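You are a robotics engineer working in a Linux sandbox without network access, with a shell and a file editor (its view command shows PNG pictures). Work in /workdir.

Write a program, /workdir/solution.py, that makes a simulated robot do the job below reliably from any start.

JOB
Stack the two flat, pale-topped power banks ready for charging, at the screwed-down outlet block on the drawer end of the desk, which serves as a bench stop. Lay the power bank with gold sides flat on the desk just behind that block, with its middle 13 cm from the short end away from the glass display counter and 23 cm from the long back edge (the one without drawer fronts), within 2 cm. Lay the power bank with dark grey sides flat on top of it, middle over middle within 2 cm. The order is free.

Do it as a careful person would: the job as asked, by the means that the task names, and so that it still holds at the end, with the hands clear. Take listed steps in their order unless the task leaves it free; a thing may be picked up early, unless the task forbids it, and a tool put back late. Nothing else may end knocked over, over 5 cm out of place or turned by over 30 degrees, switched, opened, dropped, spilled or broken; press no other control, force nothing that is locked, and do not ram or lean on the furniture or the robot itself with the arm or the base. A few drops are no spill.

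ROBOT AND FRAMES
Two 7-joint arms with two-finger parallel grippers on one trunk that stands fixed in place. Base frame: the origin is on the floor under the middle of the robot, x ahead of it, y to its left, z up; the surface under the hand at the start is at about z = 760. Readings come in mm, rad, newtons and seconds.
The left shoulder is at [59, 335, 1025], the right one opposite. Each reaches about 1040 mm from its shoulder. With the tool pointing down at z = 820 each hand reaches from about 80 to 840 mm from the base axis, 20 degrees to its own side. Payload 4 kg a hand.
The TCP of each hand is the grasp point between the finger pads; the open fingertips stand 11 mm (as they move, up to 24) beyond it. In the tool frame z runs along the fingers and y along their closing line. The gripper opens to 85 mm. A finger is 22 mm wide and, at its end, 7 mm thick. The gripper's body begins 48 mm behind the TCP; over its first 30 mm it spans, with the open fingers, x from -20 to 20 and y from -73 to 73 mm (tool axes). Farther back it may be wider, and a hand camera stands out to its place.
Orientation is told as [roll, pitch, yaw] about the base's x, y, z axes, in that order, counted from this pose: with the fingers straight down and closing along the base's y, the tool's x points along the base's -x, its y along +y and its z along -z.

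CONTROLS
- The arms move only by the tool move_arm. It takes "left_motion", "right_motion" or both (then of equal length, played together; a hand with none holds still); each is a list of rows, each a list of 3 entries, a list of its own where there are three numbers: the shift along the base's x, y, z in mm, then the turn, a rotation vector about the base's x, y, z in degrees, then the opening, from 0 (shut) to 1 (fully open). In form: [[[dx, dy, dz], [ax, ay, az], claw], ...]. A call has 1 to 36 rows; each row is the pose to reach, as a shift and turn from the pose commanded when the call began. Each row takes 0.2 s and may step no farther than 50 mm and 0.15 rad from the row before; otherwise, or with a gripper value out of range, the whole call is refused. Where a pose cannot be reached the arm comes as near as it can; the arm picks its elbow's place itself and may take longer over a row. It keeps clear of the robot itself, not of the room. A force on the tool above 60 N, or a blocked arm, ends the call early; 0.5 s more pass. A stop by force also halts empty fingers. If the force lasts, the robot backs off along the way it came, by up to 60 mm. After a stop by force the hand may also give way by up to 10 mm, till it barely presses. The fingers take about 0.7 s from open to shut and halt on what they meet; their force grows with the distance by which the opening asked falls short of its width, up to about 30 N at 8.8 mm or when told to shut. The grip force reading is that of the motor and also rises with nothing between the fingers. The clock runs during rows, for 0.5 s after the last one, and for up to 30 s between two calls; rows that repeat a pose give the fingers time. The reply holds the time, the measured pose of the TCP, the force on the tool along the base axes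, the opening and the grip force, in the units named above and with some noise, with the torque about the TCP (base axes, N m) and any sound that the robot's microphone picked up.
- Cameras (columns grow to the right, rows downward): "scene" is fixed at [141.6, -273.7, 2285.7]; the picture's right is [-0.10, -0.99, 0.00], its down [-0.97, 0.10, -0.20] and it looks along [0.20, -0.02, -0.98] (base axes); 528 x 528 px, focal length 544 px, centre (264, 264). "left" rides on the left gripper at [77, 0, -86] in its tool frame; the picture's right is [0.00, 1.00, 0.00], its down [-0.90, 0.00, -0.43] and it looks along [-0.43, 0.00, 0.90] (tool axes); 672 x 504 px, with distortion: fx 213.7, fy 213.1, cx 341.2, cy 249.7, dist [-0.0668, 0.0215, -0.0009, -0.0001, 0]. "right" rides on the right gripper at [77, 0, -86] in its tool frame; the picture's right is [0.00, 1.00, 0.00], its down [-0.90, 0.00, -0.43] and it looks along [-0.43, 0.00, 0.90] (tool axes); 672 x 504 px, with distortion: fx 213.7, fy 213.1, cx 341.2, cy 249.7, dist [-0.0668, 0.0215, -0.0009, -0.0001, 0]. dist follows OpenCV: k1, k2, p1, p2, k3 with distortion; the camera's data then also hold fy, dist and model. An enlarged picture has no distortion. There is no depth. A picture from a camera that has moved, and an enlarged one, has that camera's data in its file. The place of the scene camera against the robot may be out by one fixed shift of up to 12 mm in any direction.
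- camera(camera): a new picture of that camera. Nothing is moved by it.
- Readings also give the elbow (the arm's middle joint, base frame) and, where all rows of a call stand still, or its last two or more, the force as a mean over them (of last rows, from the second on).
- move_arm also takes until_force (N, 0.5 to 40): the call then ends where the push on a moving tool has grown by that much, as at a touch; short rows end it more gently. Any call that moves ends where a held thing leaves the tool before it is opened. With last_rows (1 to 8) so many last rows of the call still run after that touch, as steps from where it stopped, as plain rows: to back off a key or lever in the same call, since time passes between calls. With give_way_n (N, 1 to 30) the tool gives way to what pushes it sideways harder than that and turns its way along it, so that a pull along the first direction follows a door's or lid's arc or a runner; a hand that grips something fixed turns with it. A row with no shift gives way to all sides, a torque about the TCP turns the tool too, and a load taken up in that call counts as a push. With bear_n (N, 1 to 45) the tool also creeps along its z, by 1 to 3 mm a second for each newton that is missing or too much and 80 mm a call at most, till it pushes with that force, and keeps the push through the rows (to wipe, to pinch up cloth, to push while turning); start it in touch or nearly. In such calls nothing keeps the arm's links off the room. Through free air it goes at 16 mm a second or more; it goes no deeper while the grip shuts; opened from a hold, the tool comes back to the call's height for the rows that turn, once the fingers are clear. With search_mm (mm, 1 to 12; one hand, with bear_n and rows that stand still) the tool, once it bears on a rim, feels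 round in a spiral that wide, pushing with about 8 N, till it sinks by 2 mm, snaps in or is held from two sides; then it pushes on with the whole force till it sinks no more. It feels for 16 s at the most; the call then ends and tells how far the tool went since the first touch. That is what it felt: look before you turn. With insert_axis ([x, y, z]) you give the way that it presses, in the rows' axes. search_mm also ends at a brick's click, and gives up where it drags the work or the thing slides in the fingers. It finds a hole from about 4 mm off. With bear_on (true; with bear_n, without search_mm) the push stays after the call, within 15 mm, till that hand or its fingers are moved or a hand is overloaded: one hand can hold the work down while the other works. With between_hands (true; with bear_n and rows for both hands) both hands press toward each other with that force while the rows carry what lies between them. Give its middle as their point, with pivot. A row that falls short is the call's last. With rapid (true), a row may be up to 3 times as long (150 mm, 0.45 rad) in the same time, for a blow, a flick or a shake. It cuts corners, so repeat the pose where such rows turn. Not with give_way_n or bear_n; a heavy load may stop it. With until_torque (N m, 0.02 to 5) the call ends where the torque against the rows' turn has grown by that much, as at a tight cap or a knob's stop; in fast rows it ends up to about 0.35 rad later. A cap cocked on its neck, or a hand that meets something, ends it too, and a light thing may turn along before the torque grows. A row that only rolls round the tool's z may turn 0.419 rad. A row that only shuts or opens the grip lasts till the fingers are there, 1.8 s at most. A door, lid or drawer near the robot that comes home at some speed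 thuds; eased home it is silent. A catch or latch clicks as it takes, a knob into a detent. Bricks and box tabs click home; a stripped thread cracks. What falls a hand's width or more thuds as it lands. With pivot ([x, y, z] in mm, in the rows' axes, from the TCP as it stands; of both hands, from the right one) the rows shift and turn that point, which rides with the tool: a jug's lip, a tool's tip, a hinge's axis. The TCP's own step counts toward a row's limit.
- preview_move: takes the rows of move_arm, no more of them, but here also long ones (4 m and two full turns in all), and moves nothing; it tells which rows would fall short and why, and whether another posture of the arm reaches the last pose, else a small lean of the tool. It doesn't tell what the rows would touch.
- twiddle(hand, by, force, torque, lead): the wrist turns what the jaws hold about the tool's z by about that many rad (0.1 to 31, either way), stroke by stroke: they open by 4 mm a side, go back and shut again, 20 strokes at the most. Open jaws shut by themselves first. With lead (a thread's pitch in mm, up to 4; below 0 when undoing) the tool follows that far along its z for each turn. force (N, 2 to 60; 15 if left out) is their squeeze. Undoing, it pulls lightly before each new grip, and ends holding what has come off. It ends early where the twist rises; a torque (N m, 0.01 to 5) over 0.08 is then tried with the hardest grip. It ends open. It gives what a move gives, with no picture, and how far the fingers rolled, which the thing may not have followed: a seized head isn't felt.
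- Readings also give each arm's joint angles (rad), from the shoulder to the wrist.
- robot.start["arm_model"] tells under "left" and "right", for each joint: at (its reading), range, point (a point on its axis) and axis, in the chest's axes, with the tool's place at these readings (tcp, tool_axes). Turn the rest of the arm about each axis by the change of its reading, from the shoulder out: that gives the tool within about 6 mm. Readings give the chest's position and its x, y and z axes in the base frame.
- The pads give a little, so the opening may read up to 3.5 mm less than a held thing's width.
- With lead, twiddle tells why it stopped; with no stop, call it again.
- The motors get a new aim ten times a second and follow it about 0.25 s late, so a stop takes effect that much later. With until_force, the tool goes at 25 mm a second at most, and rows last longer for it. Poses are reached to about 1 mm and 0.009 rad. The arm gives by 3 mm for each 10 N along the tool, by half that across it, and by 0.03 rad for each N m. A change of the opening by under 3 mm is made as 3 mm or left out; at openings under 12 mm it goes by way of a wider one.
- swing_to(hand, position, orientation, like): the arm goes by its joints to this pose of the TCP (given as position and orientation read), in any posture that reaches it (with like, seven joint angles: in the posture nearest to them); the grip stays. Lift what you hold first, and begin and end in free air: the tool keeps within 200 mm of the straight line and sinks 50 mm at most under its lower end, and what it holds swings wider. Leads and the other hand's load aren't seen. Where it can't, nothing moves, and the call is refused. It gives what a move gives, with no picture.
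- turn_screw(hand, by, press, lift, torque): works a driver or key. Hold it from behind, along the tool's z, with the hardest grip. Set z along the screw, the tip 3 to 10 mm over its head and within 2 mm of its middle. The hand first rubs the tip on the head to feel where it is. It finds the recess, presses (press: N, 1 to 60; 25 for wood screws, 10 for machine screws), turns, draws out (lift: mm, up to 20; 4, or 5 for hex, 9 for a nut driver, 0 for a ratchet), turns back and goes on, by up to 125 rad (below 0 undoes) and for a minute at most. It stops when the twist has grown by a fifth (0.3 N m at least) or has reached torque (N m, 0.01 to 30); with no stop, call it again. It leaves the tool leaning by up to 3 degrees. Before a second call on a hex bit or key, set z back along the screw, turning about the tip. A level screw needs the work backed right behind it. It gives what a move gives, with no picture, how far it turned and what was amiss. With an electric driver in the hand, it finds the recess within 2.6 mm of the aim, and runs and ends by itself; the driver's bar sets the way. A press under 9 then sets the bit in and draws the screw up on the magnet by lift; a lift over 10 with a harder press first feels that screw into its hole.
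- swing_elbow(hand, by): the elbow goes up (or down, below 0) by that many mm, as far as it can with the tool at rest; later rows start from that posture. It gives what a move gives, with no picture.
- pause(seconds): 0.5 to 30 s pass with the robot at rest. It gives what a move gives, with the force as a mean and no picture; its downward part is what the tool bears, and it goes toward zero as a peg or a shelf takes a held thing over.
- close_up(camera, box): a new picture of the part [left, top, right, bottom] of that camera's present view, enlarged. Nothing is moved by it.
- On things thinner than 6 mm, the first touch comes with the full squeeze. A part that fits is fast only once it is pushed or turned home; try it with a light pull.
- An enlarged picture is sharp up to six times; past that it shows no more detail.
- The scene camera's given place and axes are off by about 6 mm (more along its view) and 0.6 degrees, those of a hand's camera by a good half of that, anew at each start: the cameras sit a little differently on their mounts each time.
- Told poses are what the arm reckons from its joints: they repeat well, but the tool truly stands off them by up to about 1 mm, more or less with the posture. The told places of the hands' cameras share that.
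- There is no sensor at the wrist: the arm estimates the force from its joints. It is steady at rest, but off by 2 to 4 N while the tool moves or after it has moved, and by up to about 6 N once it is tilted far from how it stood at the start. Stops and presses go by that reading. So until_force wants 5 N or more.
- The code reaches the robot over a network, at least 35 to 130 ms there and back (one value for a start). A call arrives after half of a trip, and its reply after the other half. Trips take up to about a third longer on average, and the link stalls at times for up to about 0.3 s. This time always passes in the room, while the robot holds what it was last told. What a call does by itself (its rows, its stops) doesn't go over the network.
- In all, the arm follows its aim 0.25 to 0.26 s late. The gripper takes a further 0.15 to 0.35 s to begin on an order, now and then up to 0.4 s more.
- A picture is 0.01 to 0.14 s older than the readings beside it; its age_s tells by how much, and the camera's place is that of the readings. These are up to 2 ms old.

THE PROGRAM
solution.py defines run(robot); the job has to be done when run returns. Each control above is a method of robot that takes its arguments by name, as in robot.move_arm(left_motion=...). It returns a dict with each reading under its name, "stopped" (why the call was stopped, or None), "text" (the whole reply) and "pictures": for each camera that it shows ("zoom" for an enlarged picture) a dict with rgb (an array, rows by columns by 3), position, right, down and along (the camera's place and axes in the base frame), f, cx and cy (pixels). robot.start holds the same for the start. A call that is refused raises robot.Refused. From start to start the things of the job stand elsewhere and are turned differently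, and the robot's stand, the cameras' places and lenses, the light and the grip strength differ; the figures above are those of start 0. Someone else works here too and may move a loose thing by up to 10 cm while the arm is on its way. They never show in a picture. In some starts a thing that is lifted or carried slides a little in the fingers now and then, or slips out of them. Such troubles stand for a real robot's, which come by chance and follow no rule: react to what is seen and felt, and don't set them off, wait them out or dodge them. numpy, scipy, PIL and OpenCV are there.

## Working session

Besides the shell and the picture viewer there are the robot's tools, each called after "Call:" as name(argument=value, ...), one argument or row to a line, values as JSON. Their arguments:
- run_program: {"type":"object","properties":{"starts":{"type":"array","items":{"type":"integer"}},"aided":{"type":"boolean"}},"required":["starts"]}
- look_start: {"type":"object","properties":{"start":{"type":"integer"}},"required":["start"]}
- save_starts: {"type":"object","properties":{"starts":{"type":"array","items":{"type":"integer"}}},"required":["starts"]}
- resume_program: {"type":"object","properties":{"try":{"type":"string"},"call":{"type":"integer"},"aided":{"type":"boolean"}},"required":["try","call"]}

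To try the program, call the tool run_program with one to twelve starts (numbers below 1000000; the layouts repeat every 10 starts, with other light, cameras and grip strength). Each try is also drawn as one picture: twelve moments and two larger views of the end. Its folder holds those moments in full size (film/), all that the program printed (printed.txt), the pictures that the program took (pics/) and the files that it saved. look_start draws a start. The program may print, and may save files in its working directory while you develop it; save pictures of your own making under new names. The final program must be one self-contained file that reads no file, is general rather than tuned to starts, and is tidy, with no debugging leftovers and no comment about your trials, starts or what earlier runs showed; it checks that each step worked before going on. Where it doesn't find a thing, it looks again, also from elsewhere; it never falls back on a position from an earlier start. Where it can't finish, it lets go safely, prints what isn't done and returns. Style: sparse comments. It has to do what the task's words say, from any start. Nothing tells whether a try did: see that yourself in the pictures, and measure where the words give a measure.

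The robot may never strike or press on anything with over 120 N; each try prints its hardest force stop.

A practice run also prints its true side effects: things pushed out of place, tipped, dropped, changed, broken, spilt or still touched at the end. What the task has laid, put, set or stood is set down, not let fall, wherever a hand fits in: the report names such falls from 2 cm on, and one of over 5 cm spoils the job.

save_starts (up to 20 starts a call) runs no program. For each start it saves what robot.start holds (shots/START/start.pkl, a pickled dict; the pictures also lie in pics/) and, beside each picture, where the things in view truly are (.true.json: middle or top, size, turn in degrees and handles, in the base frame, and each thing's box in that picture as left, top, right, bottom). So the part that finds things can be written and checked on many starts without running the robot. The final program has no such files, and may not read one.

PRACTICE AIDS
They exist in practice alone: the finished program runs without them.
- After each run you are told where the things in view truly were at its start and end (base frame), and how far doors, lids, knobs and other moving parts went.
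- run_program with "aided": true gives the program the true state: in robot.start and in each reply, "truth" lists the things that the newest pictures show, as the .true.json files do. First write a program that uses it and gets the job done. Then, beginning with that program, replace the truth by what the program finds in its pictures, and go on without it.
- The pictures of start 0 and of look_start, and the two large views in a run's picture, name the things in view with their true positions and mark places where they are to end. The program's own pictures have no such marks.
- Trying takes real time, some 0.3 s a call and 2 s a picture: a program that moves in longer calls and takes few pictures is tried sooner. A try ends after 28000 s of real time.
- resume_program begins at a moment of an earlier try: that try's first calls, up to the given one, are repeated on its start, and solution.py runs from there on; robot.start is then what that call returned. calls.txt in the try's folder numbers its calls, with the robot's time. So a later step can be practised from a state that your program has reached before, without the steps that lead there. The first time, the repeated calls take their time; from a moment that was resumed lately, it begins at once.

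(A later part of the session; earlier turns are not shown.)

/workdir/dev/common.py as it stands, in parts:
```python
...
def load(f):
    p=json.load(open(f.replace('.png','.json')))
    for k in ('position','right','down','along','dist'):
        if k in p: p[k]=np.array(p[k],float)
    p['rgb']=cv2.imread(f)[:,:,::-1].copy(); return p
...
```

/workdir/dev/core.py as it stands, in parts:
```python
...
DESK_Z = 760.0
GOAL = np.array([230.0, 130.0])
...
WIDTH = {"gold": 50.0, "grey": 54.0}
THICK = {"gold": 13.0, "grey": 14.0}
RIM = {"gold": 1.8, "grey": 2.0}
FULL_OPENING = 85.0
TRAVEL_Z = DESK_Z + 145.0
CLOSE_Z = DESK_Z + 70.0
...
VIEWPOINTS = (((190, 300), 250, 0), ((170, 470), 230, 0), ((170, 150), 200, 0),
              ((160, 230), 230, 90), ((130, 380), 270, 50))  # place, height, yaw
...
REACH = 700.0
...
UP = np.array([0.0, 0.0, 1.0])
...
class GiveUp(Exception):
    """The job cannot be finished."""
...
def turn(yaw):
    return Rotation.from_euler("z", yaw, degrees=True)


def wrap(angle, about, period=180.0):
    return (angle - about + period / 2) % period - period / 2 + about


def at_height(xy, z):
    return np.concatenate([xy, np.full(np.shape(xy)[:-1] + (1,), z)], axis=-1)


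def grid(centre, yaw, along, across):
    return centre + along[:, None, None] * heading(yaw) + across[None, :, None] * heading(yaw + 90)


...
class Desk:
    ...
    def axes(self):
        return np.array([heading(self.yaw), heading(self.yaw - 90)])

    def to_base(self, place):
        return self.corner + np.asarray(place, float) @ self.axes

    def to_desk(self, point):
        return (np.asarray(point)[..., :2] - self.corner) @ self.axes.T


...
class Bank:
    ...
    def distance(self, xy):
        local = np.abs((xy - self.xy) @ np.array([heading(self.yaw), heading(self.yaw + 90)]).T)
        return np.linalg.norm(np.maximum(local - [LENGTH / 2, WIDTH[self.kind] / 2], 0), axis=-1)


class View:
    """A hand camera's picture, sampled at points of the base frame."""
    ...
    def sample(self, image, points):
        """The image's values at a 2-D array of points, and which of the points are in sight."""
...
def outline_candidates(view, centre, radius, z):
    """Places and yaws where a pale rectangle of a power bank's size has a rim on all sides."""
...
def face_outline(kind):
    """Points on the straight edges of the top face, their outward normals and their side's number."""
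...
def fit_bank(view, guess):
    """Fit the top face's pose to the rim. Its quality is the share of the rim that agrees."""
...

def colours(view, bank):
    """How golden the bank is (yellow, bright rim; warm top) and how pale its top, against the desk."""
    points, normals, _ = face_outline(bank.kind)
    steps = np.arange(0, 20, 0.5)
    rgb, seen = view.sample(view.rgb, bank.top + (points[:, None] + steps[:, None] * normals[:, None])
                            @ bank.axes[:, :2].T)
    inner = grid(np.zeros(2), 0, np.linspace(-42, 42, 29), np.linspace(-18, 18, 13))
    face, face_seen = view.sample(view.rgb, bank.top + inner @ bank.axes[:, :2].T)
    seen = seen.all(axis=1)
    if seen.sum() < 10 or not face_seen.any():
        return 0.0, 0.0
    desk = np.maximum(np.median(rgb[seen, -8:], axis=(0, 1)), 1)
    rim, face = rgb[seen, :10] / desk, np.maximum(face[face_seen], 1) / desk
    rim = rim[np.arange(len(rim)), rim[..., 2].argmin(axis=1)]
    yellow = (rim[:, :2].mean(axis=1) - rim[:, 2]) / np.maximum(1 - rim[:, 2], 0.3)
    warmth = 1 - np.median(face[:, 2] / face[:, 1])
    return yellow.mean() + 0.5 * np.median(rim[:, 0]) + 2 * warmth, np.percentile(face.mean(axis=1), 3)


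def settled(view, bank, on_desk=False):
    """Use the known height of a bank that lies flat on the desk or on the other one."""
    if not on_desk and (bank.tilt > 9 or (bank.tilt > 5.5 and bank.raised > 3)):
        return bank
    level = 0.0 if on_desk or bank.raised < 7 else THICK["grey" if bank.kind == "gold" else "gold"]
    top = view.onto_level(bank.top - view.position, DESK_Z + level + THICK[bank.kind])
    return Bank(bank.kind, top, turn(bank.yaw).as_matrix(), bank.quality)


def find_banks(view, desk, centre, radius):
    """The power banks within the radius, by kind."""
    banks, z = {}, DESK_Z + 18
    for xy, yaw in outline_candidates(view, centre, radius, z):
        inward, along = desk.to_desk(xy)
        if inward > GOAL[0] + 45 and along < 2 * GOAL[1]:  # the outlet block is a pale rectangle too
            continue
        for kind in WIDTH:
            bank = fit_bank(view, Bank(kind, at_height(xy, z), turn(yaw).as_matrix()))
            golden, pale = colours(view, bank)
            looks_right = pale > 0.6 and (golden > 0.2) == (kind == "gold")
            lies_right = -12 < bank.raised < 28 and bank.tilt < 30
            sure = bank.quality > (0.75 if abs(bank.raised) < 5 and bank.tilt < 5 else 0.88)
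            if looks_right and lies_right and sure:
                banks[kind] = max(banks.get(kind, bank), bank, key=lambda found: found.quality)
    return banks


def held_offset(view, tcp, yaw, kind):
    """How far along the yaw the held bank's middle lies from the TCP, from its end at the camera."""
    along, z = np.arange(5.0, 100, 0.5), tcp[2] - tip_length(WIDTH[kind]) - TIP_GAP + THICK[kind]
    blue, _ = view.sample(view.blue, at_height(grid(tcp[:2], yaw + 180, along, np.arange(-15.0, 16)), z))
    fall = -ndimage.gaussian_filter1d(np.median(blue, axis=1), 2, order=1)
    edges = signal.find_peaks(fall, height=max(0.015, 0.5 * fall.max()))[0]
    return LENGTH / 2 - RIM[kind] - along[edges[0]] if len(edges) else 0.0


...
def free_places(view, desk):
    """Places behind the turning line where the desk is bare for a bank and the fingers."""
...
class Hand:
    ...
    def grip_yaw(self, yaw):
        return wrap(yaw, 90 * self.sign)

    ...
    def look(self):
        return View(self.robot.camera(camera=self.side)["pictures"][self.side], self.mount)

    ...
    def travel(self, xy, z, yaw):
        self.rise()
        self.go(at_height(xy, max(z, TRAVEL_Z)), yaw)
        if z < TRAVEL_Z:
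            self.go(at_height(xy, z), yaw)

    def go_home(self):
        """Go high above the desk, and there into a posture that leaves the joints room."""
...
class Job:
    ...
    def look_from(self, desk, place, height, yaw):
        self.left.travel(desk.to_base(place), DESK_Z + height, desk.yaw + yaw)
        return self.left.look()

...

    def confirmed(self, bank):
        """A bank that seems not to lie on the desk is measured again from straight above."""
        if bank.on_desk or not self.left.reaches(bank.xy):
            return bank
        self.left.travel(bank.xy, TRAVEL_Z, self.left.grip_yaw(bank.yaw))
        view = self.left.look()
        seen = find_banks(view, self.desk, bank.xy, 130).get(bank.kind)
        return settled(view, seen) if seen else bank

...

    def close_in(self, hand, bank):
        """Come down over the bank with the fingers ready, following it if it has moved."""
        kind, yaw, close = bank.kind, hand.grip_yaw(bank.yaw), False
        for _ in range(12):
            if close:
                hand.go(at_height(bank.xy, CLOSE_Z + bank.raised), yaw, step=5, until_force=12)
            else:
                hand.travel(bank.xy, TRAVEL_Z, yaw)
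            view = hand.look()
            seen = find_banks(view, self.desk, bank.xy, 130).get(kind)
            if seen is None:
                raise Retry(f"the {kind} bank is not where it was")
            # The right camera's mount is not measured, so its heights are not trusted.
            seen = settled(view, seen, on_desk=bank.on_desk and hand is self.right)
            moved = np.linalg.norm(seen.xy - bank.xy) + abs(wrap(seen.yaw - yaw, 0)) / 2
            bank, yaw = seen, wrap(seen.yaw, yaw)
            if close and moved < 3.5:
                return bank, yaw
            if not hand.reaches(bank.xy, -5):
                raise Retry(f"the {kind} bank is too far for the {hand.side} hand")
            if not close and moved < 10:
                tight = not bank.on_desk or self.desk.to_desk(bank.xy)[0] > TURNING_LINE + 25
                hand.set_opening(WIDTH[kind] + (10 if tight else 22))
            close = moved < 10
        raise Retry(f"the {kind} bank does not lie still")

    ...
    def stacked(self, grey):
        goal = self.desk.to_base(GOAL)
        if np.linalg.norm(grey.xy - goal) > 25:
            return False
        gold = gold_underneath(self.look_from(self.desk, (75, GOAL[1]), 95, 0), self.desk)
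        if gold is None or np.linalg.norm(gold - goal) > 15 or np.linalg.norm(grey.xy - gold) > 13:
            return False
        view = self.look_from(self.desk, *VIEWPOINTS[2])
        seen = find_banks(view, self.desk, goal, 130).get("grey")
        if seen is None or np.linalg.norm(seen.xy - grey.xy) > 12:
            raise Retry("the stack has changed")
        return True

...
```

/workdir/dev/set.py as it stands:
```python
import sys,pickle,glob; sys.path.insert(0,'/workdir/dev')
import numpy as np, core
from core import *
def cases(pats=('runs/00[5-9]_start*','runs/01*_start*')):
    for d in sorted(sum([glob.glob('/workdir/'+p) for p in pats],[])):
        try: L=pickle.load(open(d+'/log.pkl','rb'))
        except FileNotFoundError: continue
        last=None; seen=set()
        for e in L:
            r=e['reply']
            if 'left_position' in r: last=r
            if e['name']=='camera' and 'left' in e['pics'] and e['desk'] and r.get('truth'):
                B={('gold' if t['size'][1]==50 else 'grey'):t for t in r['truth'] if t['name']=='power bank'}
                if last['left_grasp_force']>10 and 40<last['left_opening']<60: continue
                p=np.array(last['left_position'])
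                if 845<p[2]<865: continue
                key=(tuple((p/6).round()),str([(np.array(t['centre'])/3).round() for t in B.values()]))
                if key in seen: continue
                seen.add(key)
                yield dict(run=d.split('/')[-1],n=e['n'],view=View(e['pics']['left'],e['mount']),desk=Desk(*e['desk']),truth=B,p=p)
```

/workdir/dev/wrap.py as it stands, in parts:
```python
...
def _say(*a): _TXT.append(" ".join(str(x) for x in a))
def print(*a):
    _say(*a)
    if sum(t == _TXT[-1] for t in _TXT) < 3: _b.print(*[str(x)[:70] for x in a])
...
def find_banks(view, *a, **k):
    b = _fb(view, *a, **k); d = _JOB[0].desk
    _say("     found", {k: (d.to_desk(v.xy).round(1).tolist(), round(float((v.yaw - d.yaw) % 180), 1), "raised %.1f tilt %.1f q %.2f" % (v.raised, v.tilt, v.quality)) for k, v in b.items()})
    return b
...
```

View /tmp/m1.png

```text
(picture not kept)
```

```bash
cd /workdir && cat > /tmp/c2.py <<'EOF'
import pickle,numpy as np,cv2
C=pickle.load(open('/tmp/C.pkl','rb'))
for o in C:
    if 'start22' in o['tag'] and o['far'] and '011' in o['tag']:
        for h in ('gold','grey'):
            P=o['H'][h]; rgb=P['rgb'][P['seen']]; desk=np.median(rgb[:,-8:],axis=(0,1)); band=rgb[:,8:18]/desk
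            rim=band[np.arange(len(band)),band[...,2].argmin(1)]
            print(o['tag'],o['kind'],'as',h,'q%.2f'%P['q'],'col',np.round(P['col'],2),'desk',desk.round(),'face',np.median(P['face'][P['fs']],axis=0).round(),'rim',np.percentile(rim,[10,50],axis=0).round(2).tolist())
# mosaic of rim strips: rows = cases
def strip(o):
    P=o['H'][o['kind']]; return np.clip(P['rgb'][:, :32].transpose(1,0,2),0,255).astype(np.uint8)
rng=np.random.default_rng(0)
cols=[]
for k in ('gold','grey'):
    S=[o for o in C if o['kind']==k and o['far']]
    S.sort(key=lambda o:o['H'][k]['col'][0]*(1 if k=='gold' else -1))
    S=S[:8]+[S[i] for i in rng.choice(len(S),6)]
    cols.append(np.vstack([np.vstack([strip(o),np.zeros((2,90,3),np.uint8)]) for o in S])); print([o['tag'] for o in S])
im=np.hstack([cols[0],np.zeros((len(cols[0]),4,3),np.uint8),cols[1]])
cv2.imwrite('/tmp/m1.png',cv2.resize(im,None,fx=6,fy=2,interpolation=cv2.INTER_NEAREST)[:,:,::-1])
EOF
python3 /tmp/c2.py | cut -c1-220
```

```text
011_start22:15 gold as gold q1.00 col [0.51 0.99] desk [246. 240. 220.] face [246. 243. 232.] rim [[0.7, 0.65, 0.58], [0.73, 0.69, 0.63]]
011_start22:15 gold as grey q0.94 col [0.51 0.99] desk [246. 239. 219.] face [247. 243. 233.] rim [[0.7, 0.66, 0.58], [0.73, 0.69, 0.64]]
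011_start22:15 grey as gold q1.00 col [0.15 1.01] desk [247. 239. 219.] face [244. 239. 239.] rim [[0.4, 0.39, 0.31], [0.59, 0.57, 0.57]]
011_start22:15 grey as grey q1.00 col [0.14 1.01] desk [247. 239. 219.] face [244. 239. 240.] rim [[0.4, 0.38, 0.31], [0.59, 0.58, 0.58]]
011_start22:47 gold as gold q1.00 col [0.51 1.  ] desk [252. 242. 221.] face [254. 252. 240.] rim [[0.68, 0.63, 0.56], [0.78, 0.76, 0.71]]
011_start22:47 gold as grey q0.88 col [0.5  1.01] desk [251. 240. 219.] face [254. 252. 240.] rim [[0.69, 0.64, 0.56], [0.79, 0.77, 0.71]]
011_start22:47 grey as gold q1.00 col [0.22 1.02] desk [254. 254. 234.] face [255. 255. 254.] rim [[0.43, 0.39, 0.33], [0.62, 0.58, 0.59]]
011_start22:47 grey as grey q1.00 col [0.21 1.02] desk [254. 254. 234.] face [255. 255. 254.] rim [[0.43, 0.39, 0.33], [0.62, 0.58, 0.59]]
011_start22:54 gold as gold q1.00 col [0.59 1.01] desk [255. 254. 238.] face [255. 255. 254.] rim [[0.72, 0.65, 0.56], [0.84, 0.78, 0.72]]
011_start22:54 gold as grey q0.91 col [0.57 1.01] desk [255. 254. 237.] face [255. 255. 254.] rim [[0.72, 0.65, 0.55], [0.83, 0.78, 0.72]]
011_start22:54 grey as gold q1.00 col [0.5 1. ] desk [254. 254. 252.] face [255. 255. 255.] rim [[0.5, 0.46, 0.38], [0.67, 0.63, 0.59]]
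011_start22:54 grey as grey q1.00 col [0.5 1. ] desk [254. 254. 252.] face [255. 255. 255.] rim [[0.5, 0.47, 0.37], [0.67, 0.63, 0.58]]
011_start22:56 gold as gold q1.00 col [0.43 1.  ] desk [215. 201. 177.] face [222. 213. 195.] rim [[0.57, 0.51, 0.37], [0.79, 0.74, 0.66]]
011_start22:56 gold as grey q1.00 col [0.43 1.  ] desk [215. 201. 177.] face [222. 213. 195.] rim [[0.57, 0.51, 0.38], [0.79, 0.74, 0.66]]
011_start22:56 grey as gold q0.38 col [0.11 1.  ] desk [246. 237. 217.] face [247. 240. 241.] rim [[0.44, 0.43, 0.43], [0.58, 0.56, 0.56]]
011_start22:56 grey as grey q1.00 col [0.12 0.99] desk [248. 239. 219.] face [247. 240. 241.] rim [[0.41, 0.4, 0.4], [0.59, 0.56, 0.56]]
011_start22:69 gold as gold q1.00 col [0.49 0.98] desk [253. 245. 225.] face [252. 249. 238.] rim [[0.66, 0.63, 0.57], [0.72, 0.68, 0.62]]
011_start22:69 gold as grey q1.00 col [0.48 0.99] desk [252. 244. 223.] face [253. 249. 238.] rim [[0.67, 0.63, 0.57], [0.72, 0.68, 0.62]]
011_start22:69 grey as gold q1.00 col [0.13 1.01] desk [254. 246. 225.] face [252. 246. 247.] rim [[0.43, 0.4, 0.36], [0.6, 0.58, 0.59]]
011_start22:69 grey as grey q1.00 col [0.13 1.01] desk [254. 246. 225.] face [252. 246. 247.] rim [[0.43, 0.4, 0.35], [0.6, 0.58, 0.59]]
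011_start22:93 gold as gold q1.00 col [0.43 1.07] desk [224. 212. 192.] face [246. 241. 229.] rim [[0.61, 0.56, 0.41], [0.72, 0.68, 0.61]]
011_start22:93 gold as grey q0.96 col [0.45 1.1 ] desk [219. 208. 189.] face [246. 241. 229.] rim [[0.62, 0.57, 0.41], [0.73, 0.7, 0.63]]
011_start22:93 grey as gold q1.00 col [0.17 1.02] desk [254. 252. 230.] face [255. 252. 253.] rim [[0.43, 0.4, 0.35], [0.61, 0.58, 0.59]]
011_start22:93 grey as grey q1.00 col [0.17 1.02] desk [255. 252. 230.] face [255. 252. 253.] rim [[0.43, 0.39, 0.35], [0.61, 0.58, 0.59]]
011_start22:112 gold as gold q1.00 col [0.45 1.08] desk [220. 209. 191.] face [242. 237. 226.] rim [[0.6, 0.54, 0.4], [0.7, 0.67, 0.58]]
011_start22:112 gold as grey q1.00 col [0.44 1.11] desk [217. 206. 186.] face [242. 237. 226.] rim [[0.61, 0.55, 0.4], [0.71, 0.68, 0.6]]
011_start22:112 grey as gold q1.00 col [0.17 1.  ] desk [255. 251. 232.] face [254. 249. 249.] rim [[0.44, 0.41, 0.35], [0.59, 0.57, 0.57]]
011_start22:112 grey as grey q1.00 col [0.17 1.01] desk [255. 251. 231.] face [254. 249. 249.] rim [[0.44, 0.41, 0.35], [0.61, 0.58, 0.58]]
011_start22:131 gold as gold q1.00 col [0.46 1.1 ] desk [225. 213. 193.] face [251. 245. 233.] rim [[0.62, 0.57, 0.41], [0.72, 0.69, 0.6]]
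011_start22:131 gold as grey q1.00 col [0.47 1.13] desk [221. 210. 190.] face [250. 245. 234.] rim [[0.63, 0.58, 0.42], [0.74, 0.69, 0.61]]
011_start22:131 grey as gold q0.38 col [0.18 0.93] desk [253. 247. 226.] face [252. 248. 250.] rim [[0.63, 0.61, 0.63], [0.87, 0.82, 0.79]]
011_start22:131 grey as grey q1.00 col [0.09 0.97] desk [253. 246. 226.] face [250. 245. 248.] rim [[0.53, 0.5, 0.49], [0.62, 0.61, 0.63]]
011_start22:148 gold as gold q1.00 col [0.42 1.08] desk [229. 219. 198.] face [252. 248. 236.] rim [[0.61, 0.55, 0.41], [0.71, 0.68, 0.61]]
011_start22:148 gold as grey q1.00 col [0.41 1.1 ] desk [228. 217. 196.] face [252. 248. 236.] rim [[0.61, 0.56, 0.41], [0.72, 0.68, 0.62]]
011_start22:148 grey as gold q0.50 col [0.07 0.97] desk [254. 247. 226.] face [252. 247. 251.] rim [[0.54, 0.51, 0.5], [0.63, 0.61, 0.64]]
011_start22:148 grey as grey q1.00 col [0.09 0.97] desk [254. 249. 228.] face [252. 247. 251.] rim [[0.54, 0.51, 0.51], [0.63, 0.61, 0.63]]
011_start22:171 grey as gold q1.00 col [-0.01  1.24] desk [196. 184. 163.] face [233. 228. 232.] rim [[0.31, 0.32, 0.33], [0.58, 0.57, 0.55]]
011_start22:171 grey as grey q1.00 col [-0.01  1.26] desk [193. 181. 160.] face [234. 229. 232.] rim [[0.32, 0.33, 0.33], [0.6, 0.59, 0.56]]
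011_start22:179 grey as gold q1.00 col [-0.09  1.1 ] desk [204. 192. 172.] face [219. 221. 235.] rim [[0.34, 0.35, 0.34], [0.6, 0.56, 0.51]]
011_start22:179 grey as grey q1.00 col [-0.08  1.1 ] desk [202. 191. 171.] face [219. 222. 236.] rim [[0.36, 0.35, 0.35], [0.63, 0.58, 0.54]]
['shot21:left', '006_start2:23', 'shot36:left', '007_start4:34', '005_start0:12', '007_start0:14', '011_start24:14', '006_start0:12', '011_start22:69', '009_start25:108', '007_start9:89', 'shot6:left', 'shot2:left', '006
['011_start22:54', '011_start22:47', '011_start22:93', '011_start22:112', '011_start22:15', '011_start22:69', 'shot20:left', '011_start22:56', 'shot15:left', '011_start22:112', '009_start23:158', '005_start6:12', '009_st
```

View /tmp/m1.png

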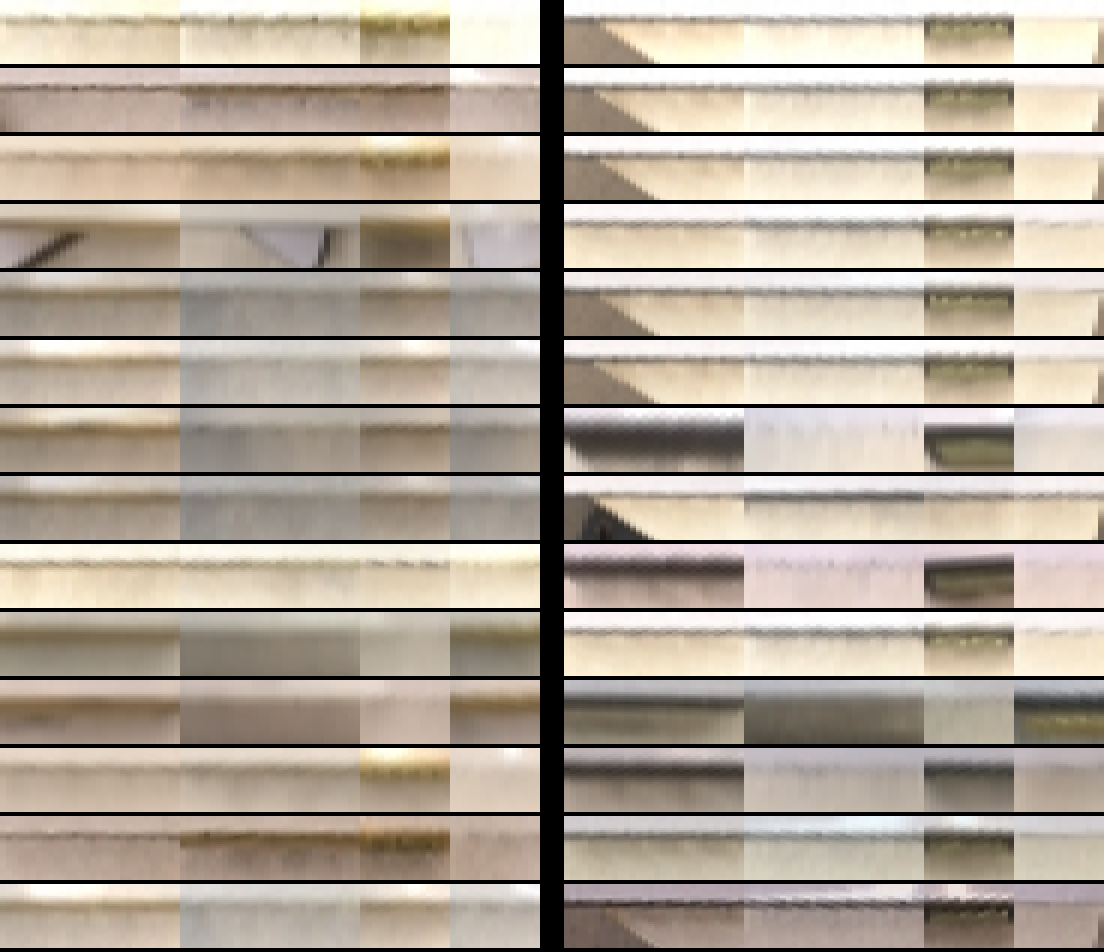

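```bash
cd /workdir && cat > /tmp/c3.py <<'EOF'
import pickle,numpy as np
C=pickle.load(open('/tmp/C.pkl','rb'))
def feats(P,g):
    rgb=np.minimum(P['rgb'][P['seen']]*g,255); face=np.minimum(P['face'][P['fs']]*g,255)
    desk=np.maximum(np.median(rgb[:,-8:],axis=(0,1)),1); band=rgb[:,8:18]/desk; f=np.maximum(face,1)/desk
    rim=band[np.arange(len(band)),band[...,2].argmin(1)]
    yellow=(rim[:,:2].mean(1)-rim[:,2])/np.maximum(1-rim[:,2],0.3)
    warm=1-np.median(f[:,2]/f[:,1])
    old=np.percentile(yellow,90)+np.percentile(rim[:,0],15)
    return dict(cur=yellow.mean()+0.5*np.median(rim[:,0])+2*warm,old=old,ym=yellow.mean(),r15=np.percentile(rim[:,0],15),r50=np.median(rim[:,0]),warm=warm,
      mix=yellow.mean()+0.5*np.percentile(rim[:,0],15)+2*warm)
for far in (False,True):
  for level in (0,200,255,290,330):
    R={}
    for k in ('gold','grey'):
        F=[]
        for o in C:
            if o['far']!=far or o['kind']!=k: continue
            for P in o['H'].values():
                if P['seen'].sum()<10 or P['q']<0.75: continue
                F.append(feats(P,level/P['white'][0] if level else 1))
        R[k]={n:np.array([f[n] for f in F]) for n in F[0]}
    print('far' if far else 'hover',level,len(R['gold']['cur']),' '.join(f"{n}: grey<{np.percentile(R['grey'][n],98):.2f}/{R['grey'][n].max():.2f} gold>{R['gold'][n].min():.2f}/{np.percentile(R['gold'][n],2):.2f} |" for n in ('cur','old','ym','mix')))
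print('white R percentiles', np.percentile([o['H']['gold']['white'][0] for o in C if not o['far']],[0,10,50,90,100]),np.percentile([o['H']['gold']['white'][0] for o in C if o['far']],[0,10,50,90,100]))
for k in ('gold','grey'):
  for h in ('gold','grey'):
    a=np.array([(o['H'][h]['raised']-(o['z']-766.5),o['H'][h]['tilt'],o['H'][h]['q']) for o in C if not o['far'] and o['kind']==k])
    print('hover',k,'as',h,np.percentile(a,[0,5,50,95,100],axis=0).round(2).T.tolist())
EOF
python3 /tmp/c3.py
```

```text
hover 0 242 cur: grey<0.02/0.09 gold>0.28/0.29 | old: grey<0.53/0.61 gold>0.50/0.58 | ym: grey<0.04/0.06 gold>0.08/0.12 | mix: grey<-0.05/0.02 gold>0.16/0.18 |
hover 200 242 cur: grey<0.02/0.09 gold>0.28/0.29 | old: grey<0.53/0.61 gold>0.50/0.58 | ym: grey<0.04/0.06 gold>0.08/0.12 | mix: grey<-0.05/0.02 gold>0.16/0.18 |
hover 255 242 cur: grey<0.02/0.09 gold>0.28/0.29 | old: grey<0.53/0.61 gold>0.50/0.58 | ym: grey<0.04/0.06 gold>0.08/0.12 | mix: grey<-0.05/0.02 gold>0.16/0.18 |
hover 290 242 cur: grey<0.20/0.30 gold>0.27/0.30 | old: grey<0.58/0.64 gold>0.50/0.58 | ym: grey<0.06/0.12 gold>0.08/0.12 | mix: grey<0.08/0.17 gold>0.15/0.18 |
hover 330 242 cur: grey<0.48/0.56 gold>0.28/0.32 | old: grey<0.85/0.88 gold>0.52/0.59 | ym: grey<0.16/0.23 gold>0.13/0.17 | mix: grey<0.35/0.48 gold>0.14/0.16 |
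far 0 379 cur: grey<0.14/0.50 gold>0.28/0.36 | old: grey<0.65/0.85 gold>0.46/0.51 | ym: grey<0.06/0.18 gold>0.06/0.11 | mix: grey<0.08/0.42 gold>0.16/0.22 |
far 200 379 cur: grey<0.14/0.50 gold>0.28/0.36 | old: grey<0.65/0.85 gold>0.46/0.51 | ym: grey<0.06/0.18 gold>0.06/0.11 | mix: grey<0.08/0.42 gold>0.16/0.22 |
far 255 379 cur: grey<0.16/0.50 gold>0.28/0.36 | old: grey<0.65/0.85 gold>0.46/0.51 | ym: grey<0.06/0.18 gold>0.06/0.11 | mix: grey<0.08/0.42 gold>0.16/0.22 |
far 290 379 cur: grey<0.54/0.58 gold>0.24/0.34 | old: grey<0.86/0.99 gold>0.46/0.53 | ym: grey<0.20/0.21 gold>0.06/0.11 | mix: grey<0.46/0.50 gold>0.15/0.21 |
far 330 379 cur: grey<0.64/0.69 gold>0.28/0.31 | old: grey<1.04/1.24 gold>0.51/0.59 | ym: grey<0.27/0.31 gold>0.16/0.17 | mix: grey<0.57/0.63 gold>0.04/0.10 |
white R percentiles [185. 208. 236. 255. 255.] [151.  209.4 230.  254.  255. ]
hover gold as gold [[-3.59, -2.12, -0.05, 2.64, 5.12], [0.15, 0.55, 1.81, 3.63, 5.35], [0.87, 1.0, 1.0, 1.0, 1.0]]
hover gold as grey [[-26.7, -15.7, -8.41, -3.8, 0.7], [0.65, 4.33, 10.3, 19.72, 22.26], [0.41, 0.63, 0.82, 1.0, 1.0]]
hover grey as gold [[2.18, 6.64, 11.56, 15.5, 16.57], [0.51, 5.42, 7.93, 9.56, 13.14], [0.56, 0.92, 1.0, 1.0, 1.0]]
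hover grey as grey [[-3.28, -2.5, -0.86, 0.92, 1.23], [0.12, 0.25, 0.94, 2.54, 3.36], [0.91, 0.97, 1.0, 1.0, 1.0]]
```

```bash
cd /workdir && python3 - <<'EOF'
s=open('dev/core.py').read()
def rep(a,b):
    global s
    assert s.count(a)==1,(s.count(a),a)
    s=s.replace(a,b)
i=s.index("def colours(view, bank):"); j=s.index("def settled(")
s=s[:i]+'''def colours(view, bank):
    """Against the desk: how golden the bank is (None if overexposed) and how pale its top."""
    points, normals, _ = face_outline(bank.kind)
    steps = np.arange(0, 20, 0.5)
    rgb, seen = view.sample(view.rgb, bank.top + (points[:, None] + steps[:, None] * normals[:, None])
                            @ bank.axes[:, :2].T)
    inner = grid(np.zeros(2), 0, np.linspace(-42, 42, 29), np.linspace(-18, 18, 13))
    face, face_seen = view.sample(view.rgb, bank.top + inner @ bank.axes[:, :2].T)
    seen = seen.all(axis=1)
    if seen.sum() < 10 or not face_seen.any():
        return None, 0.0
    desk, face = np.maximum(np.median(rgb[seen, -8:], axis=(0, 1)), 1), np.maximum(face[face_seen], 1)
    pale = np.percentile((face / desk).mean(axis=1), 3)
    rim = rgb[seen, :10] / desk
    rim = rim[np.arange(len(rim)), rim[..., 2].argmin(axis=1)]
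    yellow = (rim[:, :2].mean(axis=1) - rim[:, 2]) / np.maximum(1 - rim[:, 2], 0.3)
    warmth = 1 - np.median(face[:, 2] / face[:, 1]) * desk[1] / desk[2]
    golden = yellow.mean() + 0.5 * np.median(rim[:, 0]) + 2 * warmth
    overexposed = max(desk[1], np.median(face[:, 2])) > 245
    return None if overexposed and golden > GOLDEN else golden, pale


'''+s[j:]
rep("""FULL_OPENING = 85.0
""","""GOLDEN = 0.2  # see colours()
FULL_OPENING = 85.0
""")
i=s.index("def find_banks("); j=s.index("def held_offset(")
s=s[:i]+'''def identify(view, top, yaw):
    """The power bank with that outline, or None. Its width tells its kind where its colour does not."""
    fits = {kind: fit_bank(view, Bank(kind, top, turn(yaw).as_matrix())) for kind in WIDTH}
    bank = min(fits.values(), key=lambda fit: fit.tilt + min(abs(fit.raised), abs(fit.raised - 13.5))
               - 20 * fit.quality)
    golden, pale = colours(view, bank)
    if golden is not None:
        bank = fits["gold" if golden > GOLDEN else "grey"]
    sure = bank.quality > (0.75 if abs(bank.raised) < 5 and bank.tilt < 5 else 0.88)
    return bank if sure and pale > 0.6 and -12 < bank.raised < 28 and bank.tilt < 30 else None


def find_banks(view, desk, centre, radius):
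    """The power banks within the radius, the clearest first."""
    banks, z = [], DESK_Z + 18
    for xy, yaw in outline_candidates(view, centre, radius, z):
        inward, along = desk.to_desk(xy)
        if inward < GOAL[0] + 45 or along > 2 * GOAL[1]:  # the outlet block is a pale rectangle too
            banks.append(identify(view, at_height(xy, z), yaw))
    return sorted(filter(None, banks), key=lambda bank: -bank.quality)


'''+s[j:]
i=s.index("    def confirmed("); j=s.index("    def close_in(")
s=s[:i]+'''    def from_above(self, rough):
        """Measure a bank again from as nearly straight above as the left hand gets."""
        out = rough.xy - self.left.shoulder
        self.left.travel(self.left.shoulder + out * min(REACH / np.linalg.norm(out), 1.0), TRAVEL_Z,
                         self.left.grip_yaw(rough.yaw))
        view = self.left.look()
        return [settled(view, bank) for bank in find_banks(view, self.desk, rough.xy, 130)]

    def survey(self):
        """Look until both banks are found, or one that lies on something; also tells what is free."""
        desk, banks, free = self.desk, {}, np.empty((0, 2))
        for place, height, yaw in VIEWPOINTS * 2:
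            try:
                view = self.look_from(desk, place, height, yaw)
            except Retry:
                self.left.go_home()
                continue
            free = np.vstack([free, free_places(view, desk)])
            for rough in find_banks(view, desk, desk.to_base((160, place[1] + 30)), 330):
                if len(banks) < 2 and all(bank.distance(rough.xy) > 0 for bank in banks.values()):
                    banks.update({bank.kind: bank for bank in reversed(self.from_above(rough))})
            if len(banks) == 2 or not all(bank.on_desk for bank in banks.values()):
                for bank in banks.values():
                    free = free[bank.distance(free) > 75]
                return banks, free
        raise GiveUp("no power bank was found with " + " or ".join(set(WIDTH) - set(banks)) + " sides")

'''+s[j:]
rep("""            seen = find_banks(view, self.desk, bank.xy, 130).get(kind)
""","""            seen = next((new for new in find_banks(view, self.desk, bank.xy, 130) if new.kind == kind), None)
""")
rep("""        seen = find_banks(view, self.desk, goal, 130).get("grey")
        if seen is None or np.linalg.norm(seen.xy - grey.xy) > 12:
""","""        if not any(np.linalg.norm(bank.xy - grey.xy) < 12 for bank in find_banks(view, self.desk, goal, 130)):
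""")
open('dev/core.py','w').write(s)
w=open('dev/wrap.py').read()
w=w.replace('''_say("     found", {k: (d.to_desk(v.xy).round(1).tolist(), round(float((v.yaw - d.yaw) % 180), 1), "raised %.1f tilt %.1f q %.2f" % (v.raised, v.tilt, v.quality)) for k, v in b.items()})''','''_say("     found", [(v.kind, d.to_desk(v.xy).round(1).tolist(), round(float((v.yaw - d.yaw) % 180), 1), "raised %.1f tilt %.1f q %.2f" % (v.raised, v.tilt, v.quality)) for v in b])''')
open('dev/wrap.py','w').write(w)
EOF
nproc
cat > /tmp/e1.py <<'EOF'
import sys; sys.path.insert(0,'/workdir/dev')
import os; os.environ['OMP_NUM_THREADS']=os.environ['OPENBLAS_NUM_THREADS']='1'
from set import *
import collections, multiprocessing as mp
cv2.setNumThreads(1)
LEVEL=float(sys.argv[1]); STEP=int(sys.argv[2])
def work(run):
  R=collections.Counter(); msg=[]
  for ci,c in enumerate(cases((run,))):
    if ci%STEP: continue
    view=c['view']; T=c['truth']; d=c['desk']
    if LEVEL:
        p=dict(view.picture); p['rgb']=np.minimum(view.rgb*LEVEL/view.white[0],255).astype(np.uint8); pos,ax=view.position,view.axes
        view=View(p,np.zeros(6)); view.position,view.axes=pos,ax
    far=c['p'][2]>950; w='far' if far else 'hover'
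    pd=d.to_desk(c['p'])
    B=find_banks(view,d,d.to_base((160,pd[1]+30)),330) if far else find_banks(view,d,c['p'][:2],130)
    got=set()
    for b in B:
        k=min(T,key=lambda k:np.linalg.norm(b.top-T[k]['centre']-UP*7)) if T else None
        if k is None or np.linalg.norm(b.xy-T[k]['centre'][:2])>30: msg.append(f"FALSE {c['run']} {c['n']} {b.kind} {d.to_desk(b.xy).round()} q{b.quality:.2f}"); R[w,'false']+=1; continue
        got.add(k)
        if k!=b.kind: msg.append(f"KIND {c['run']} {c['n']} {w} {k} tilt {T[k]['tilt']} z {T[k]['centre'][2]}"); R[w,'kind']+=1; continue
        s=settled(view,b); ctr=np.array(T[k]['centre']); e=np.linalg.norm(s.xy-ctr[:2]); dz=s.top[2]-THICK[k]/2-ctr[2]
        if e>4 or abs(dz)>4: msg.append(f"OFF {c['run']} {c['n']} {k} {w} {e:.1f} {dz:.1f} tilt {b.tilt:.1f} {T[k]['tilt']} q {b.quality:.2f}"); R[w,'off']+=1
        else: R[w,'ok']+=1
    for k,t in T.items():
        if k in got: continue
        ctr=np.array(t['centre']); o=T.get('grey' if k=='gold' else 'gold')
        dist=np.linalg.norm(ctr[:2]-o['centre'][:2]) if o else 999
        if dist<100 and o['centre'][2]>ctr[2]+3: continue
        r=np.linalg.norm(ctr[:2]-c['p'][:2])
        if r>(280 if far else 40): continue
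        msg.append(f"MISS {c['run']} {c['n']} {k} {w} r {r:.0f} dist {dist:.0f} tilt {t['tilt']}"); R[w,'miss']+=1
  return R,msg
runs=[r[9:] for r in sorted(glob.glob('/workdir/runs/*')) if r[14:17]>='005']
if len(sys.argv)>3: runs=[r for r in runs if any(a in r for a in sys.argv[3:])]
with mp.Pool(os.cpu_count()) as P: out=P.map(work,runs,1)
M=sum([m for _,m in out],[]); print('\n'.join(M[:30])); print(LEVEL,sorted(sum([r for r,_ in out],collections.Counter()).items()))
EOF
time python3 /tmp/e1.py 0 1
```

```text
2
OFF 005_start9 16 gold hover 22.1 0.5 tilt 1.2 0 q 1.00
OFF 005_start9 55 grey far 5.3 0.0 tilt 0.2 0 q 1.00
KIND 006_start2 136 hover gold tilt 0 z 766.0
OFF 007_start6 16 grey hover 4.7 0.0 tilt 1.2 0 q 1.00
MISS 007_start6 83 gold far r 178 dist 102 tilt 0
MISS 007_start6 83 grey far r 278 dist 102 tilt 0
FALSE 007_start6 102 gold [115. 432.] q0.76
OFF 007_start6 117 grey far 28.6 0.0 tilt 4.1 0 q 0.79
OFF 007_start8 136 grey far 6.4 13.0 tilt 2.2 0 q 0.91
MISS 007_start8 180 grey far r 154 dist 56 tilt 0
OFF 008_start8 10 grey far 6.7 13.0 tilt 5.4 0 q 1.00
OFF 009_start23 19 gold hover 16.2 0.5 tilt 1.1 0 q 1.00
0.0 [(('far', 'miss'), 3), (('far', 'off'), 4), (('far', 'ok'), 303), (('hover', 'false'), 1), (('hover', 'kind'), 1), (('hover', 'off'), 3), (('hover', 'ok'), 309)]
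real	2m19.975s
user	4m25.801s
sys	0m3.807s
```

```bash
cd /workdir && cat > /tmp/e2.py <<'EOF'
import sys; sys.path.insert(0,'/workdir/dev')
from set import *
want=[(a.split(':')[0],int(a.split(':')[1])) for a in sys.argv[1:]]
ims=[]
for c in cases(tuple('runs/'+r for r in sorted({w[0] for w in want}))):
    if (c['run'],c['n']) not in want: continue
    view=c['view']; T=c['truth']; d=c['desk']; pd=d.to_desk(c['p']); far=c['p'][2]>950
    print(c['run'],c['n'],pd.round(),c['p'][2],{k:(d.to_desk(np.array(t['centre'])).round().tolist(),t['tilt']) for k,t in T.items()})
    z=DESK_Z+18
    for xy,yaw in (outline_candidates(view,d.to_base((160,pd[1]+30)),330,z) if far else outline_candidates(view,c['p'][:2],130,z)):
        for kind in WIDTH:
            b=fit_bank(view,Bank(kind,at_height(xy,z),turn(yaw).as_matrix()))
            if b.quality>0.7: print('   ',kind,d.to_desk(xy).round(),d.to_desk(b.xy).round(),'q %.2f raised %.1f tilt %.1f'%(b.quality,b.raised,b.tilt),colours(view,b))
    ims.append(view.rgb.astype(np.uint8))
cv2.imwrite('/tmp/m1.png',np.hstack(ims)[:,:,::-1])
EOF
python3 /tmp/e2.py 006_start2:136 007_start6:102 007_start6:117
```

```text
006_start2 136 [184. 140.] 837.4 {'gold': ([224.0, 129.0], 0), 'grey': ([184.0, 141.0], 19)}
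    gold [233. 132.] [234. 132.] q 0.82 raised 5.4 tilt 6.2 (np.float32(0.21150136), np.float32(0.6642939))
    grey [233. 132.] [236. 128.] q 0.80 raised -3.1 tilt 3.4 (np.float32(0.19868702), np.float32(0.7052353))
    gold [182. 138.] [184. 142.] q 0.91 raised 13.6 tilt 13.4 (np.float32(-0.07949744), np.float32(0.87816525))
    grey [182. 138.] [184. 139.] q 1.00 raised 6.3 tilt 17.7 (np.float32(-0.039449632), np.float32(0.88116014))
    gold [308. 168.] [307. 169.] q 0.81 raised 7.6 tilt 8.3 (np.float32(0.35976025), np.float32(0.34991458))
    grey [308. 168.] [310. 168.] q 0.78 raised 2.4 tilt 2.6 (np.float32(0.2793767), np.float32(0.34594688))
    gold [289. 168.] [284. 170.] q 0.78 raised 10.5 tilt 11.8 (np.float32(0.3787285), np.float32(0.55588824))
    grey [289. 168.] [286. 169.] q 0.73 raised 5.3 tilt 5.6 (np.float32(0.44667816), np.float32(0.58005255))
007_start6 102 [112. 503.] 829.3 {'gold': ([114.0, 402.0], 0), 'grey': ([112.0, 503.0], 0)}
    gold [113. 503.] [112. 506.] q 1.00 raised 11.1 tilt 5.7 (np.float32(-0.031460226), np.float32(0.86093134))
    grey [113. 503.] [112. 502.] q 1.00 raised 0.5 tilt 1.7 (np.float32(-0.028457865), np.float32(0.8615194))
    gold [114. 407.] [114. 404.] q 0.88 raised 2.2 tilt 0.4 (np.float32(0.5019829), np.float32(0.8774408))
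    grey [114. 407.] [114. 391.] q 0.83 raised -9.2 tilt 3.9 (np.float32(0.49873763), np.float32(0.8856016))
    gold [113. 434.] [115. 432.] q 0.76 raised 2.9 tilt 1.5 (np.float32(0.7333797), np.float32(0.7120007))
    grey [113. 434.] [115. 420.] q 0.76 raised -10.8 tilt 4.6 (np.float32(0.5417751), np.float32(0.4351046))
007_start6 117 [190. 300.] 1009.6 {'gold': ([114.0, 402.0], 0), 'grey': ([112.0, 273.0], 0)}
    gold [111. 272.] [113. 274.] q 1.00 raised 21.5 tilt 15.7 (np.float32(0.008434504), np.float32(0.9662999))
    grey [111. 272.] [113. 272.] q 1.00 raised 0.7 tilt 2.4 (np.float32(-0.0028196275), np.float32(0.9730973))
    gold [115. 399.] [115. 402.] q 1.00 raised -2.1 tilt 2.7 (np.float32(0.40054014), np.float32(1.0337902))
    gold [294.  66.] [299.  57.] q 0.70 raised -6.7 tilt 8.8 (np.float32(0.28493637), np.float32(0.9184597))
    grey [112. 301.] [113. 302.] q 0.79 raised -0.6 tilt 4.1 (np.float32(0.11868945), np.float32(0.67094904))
```

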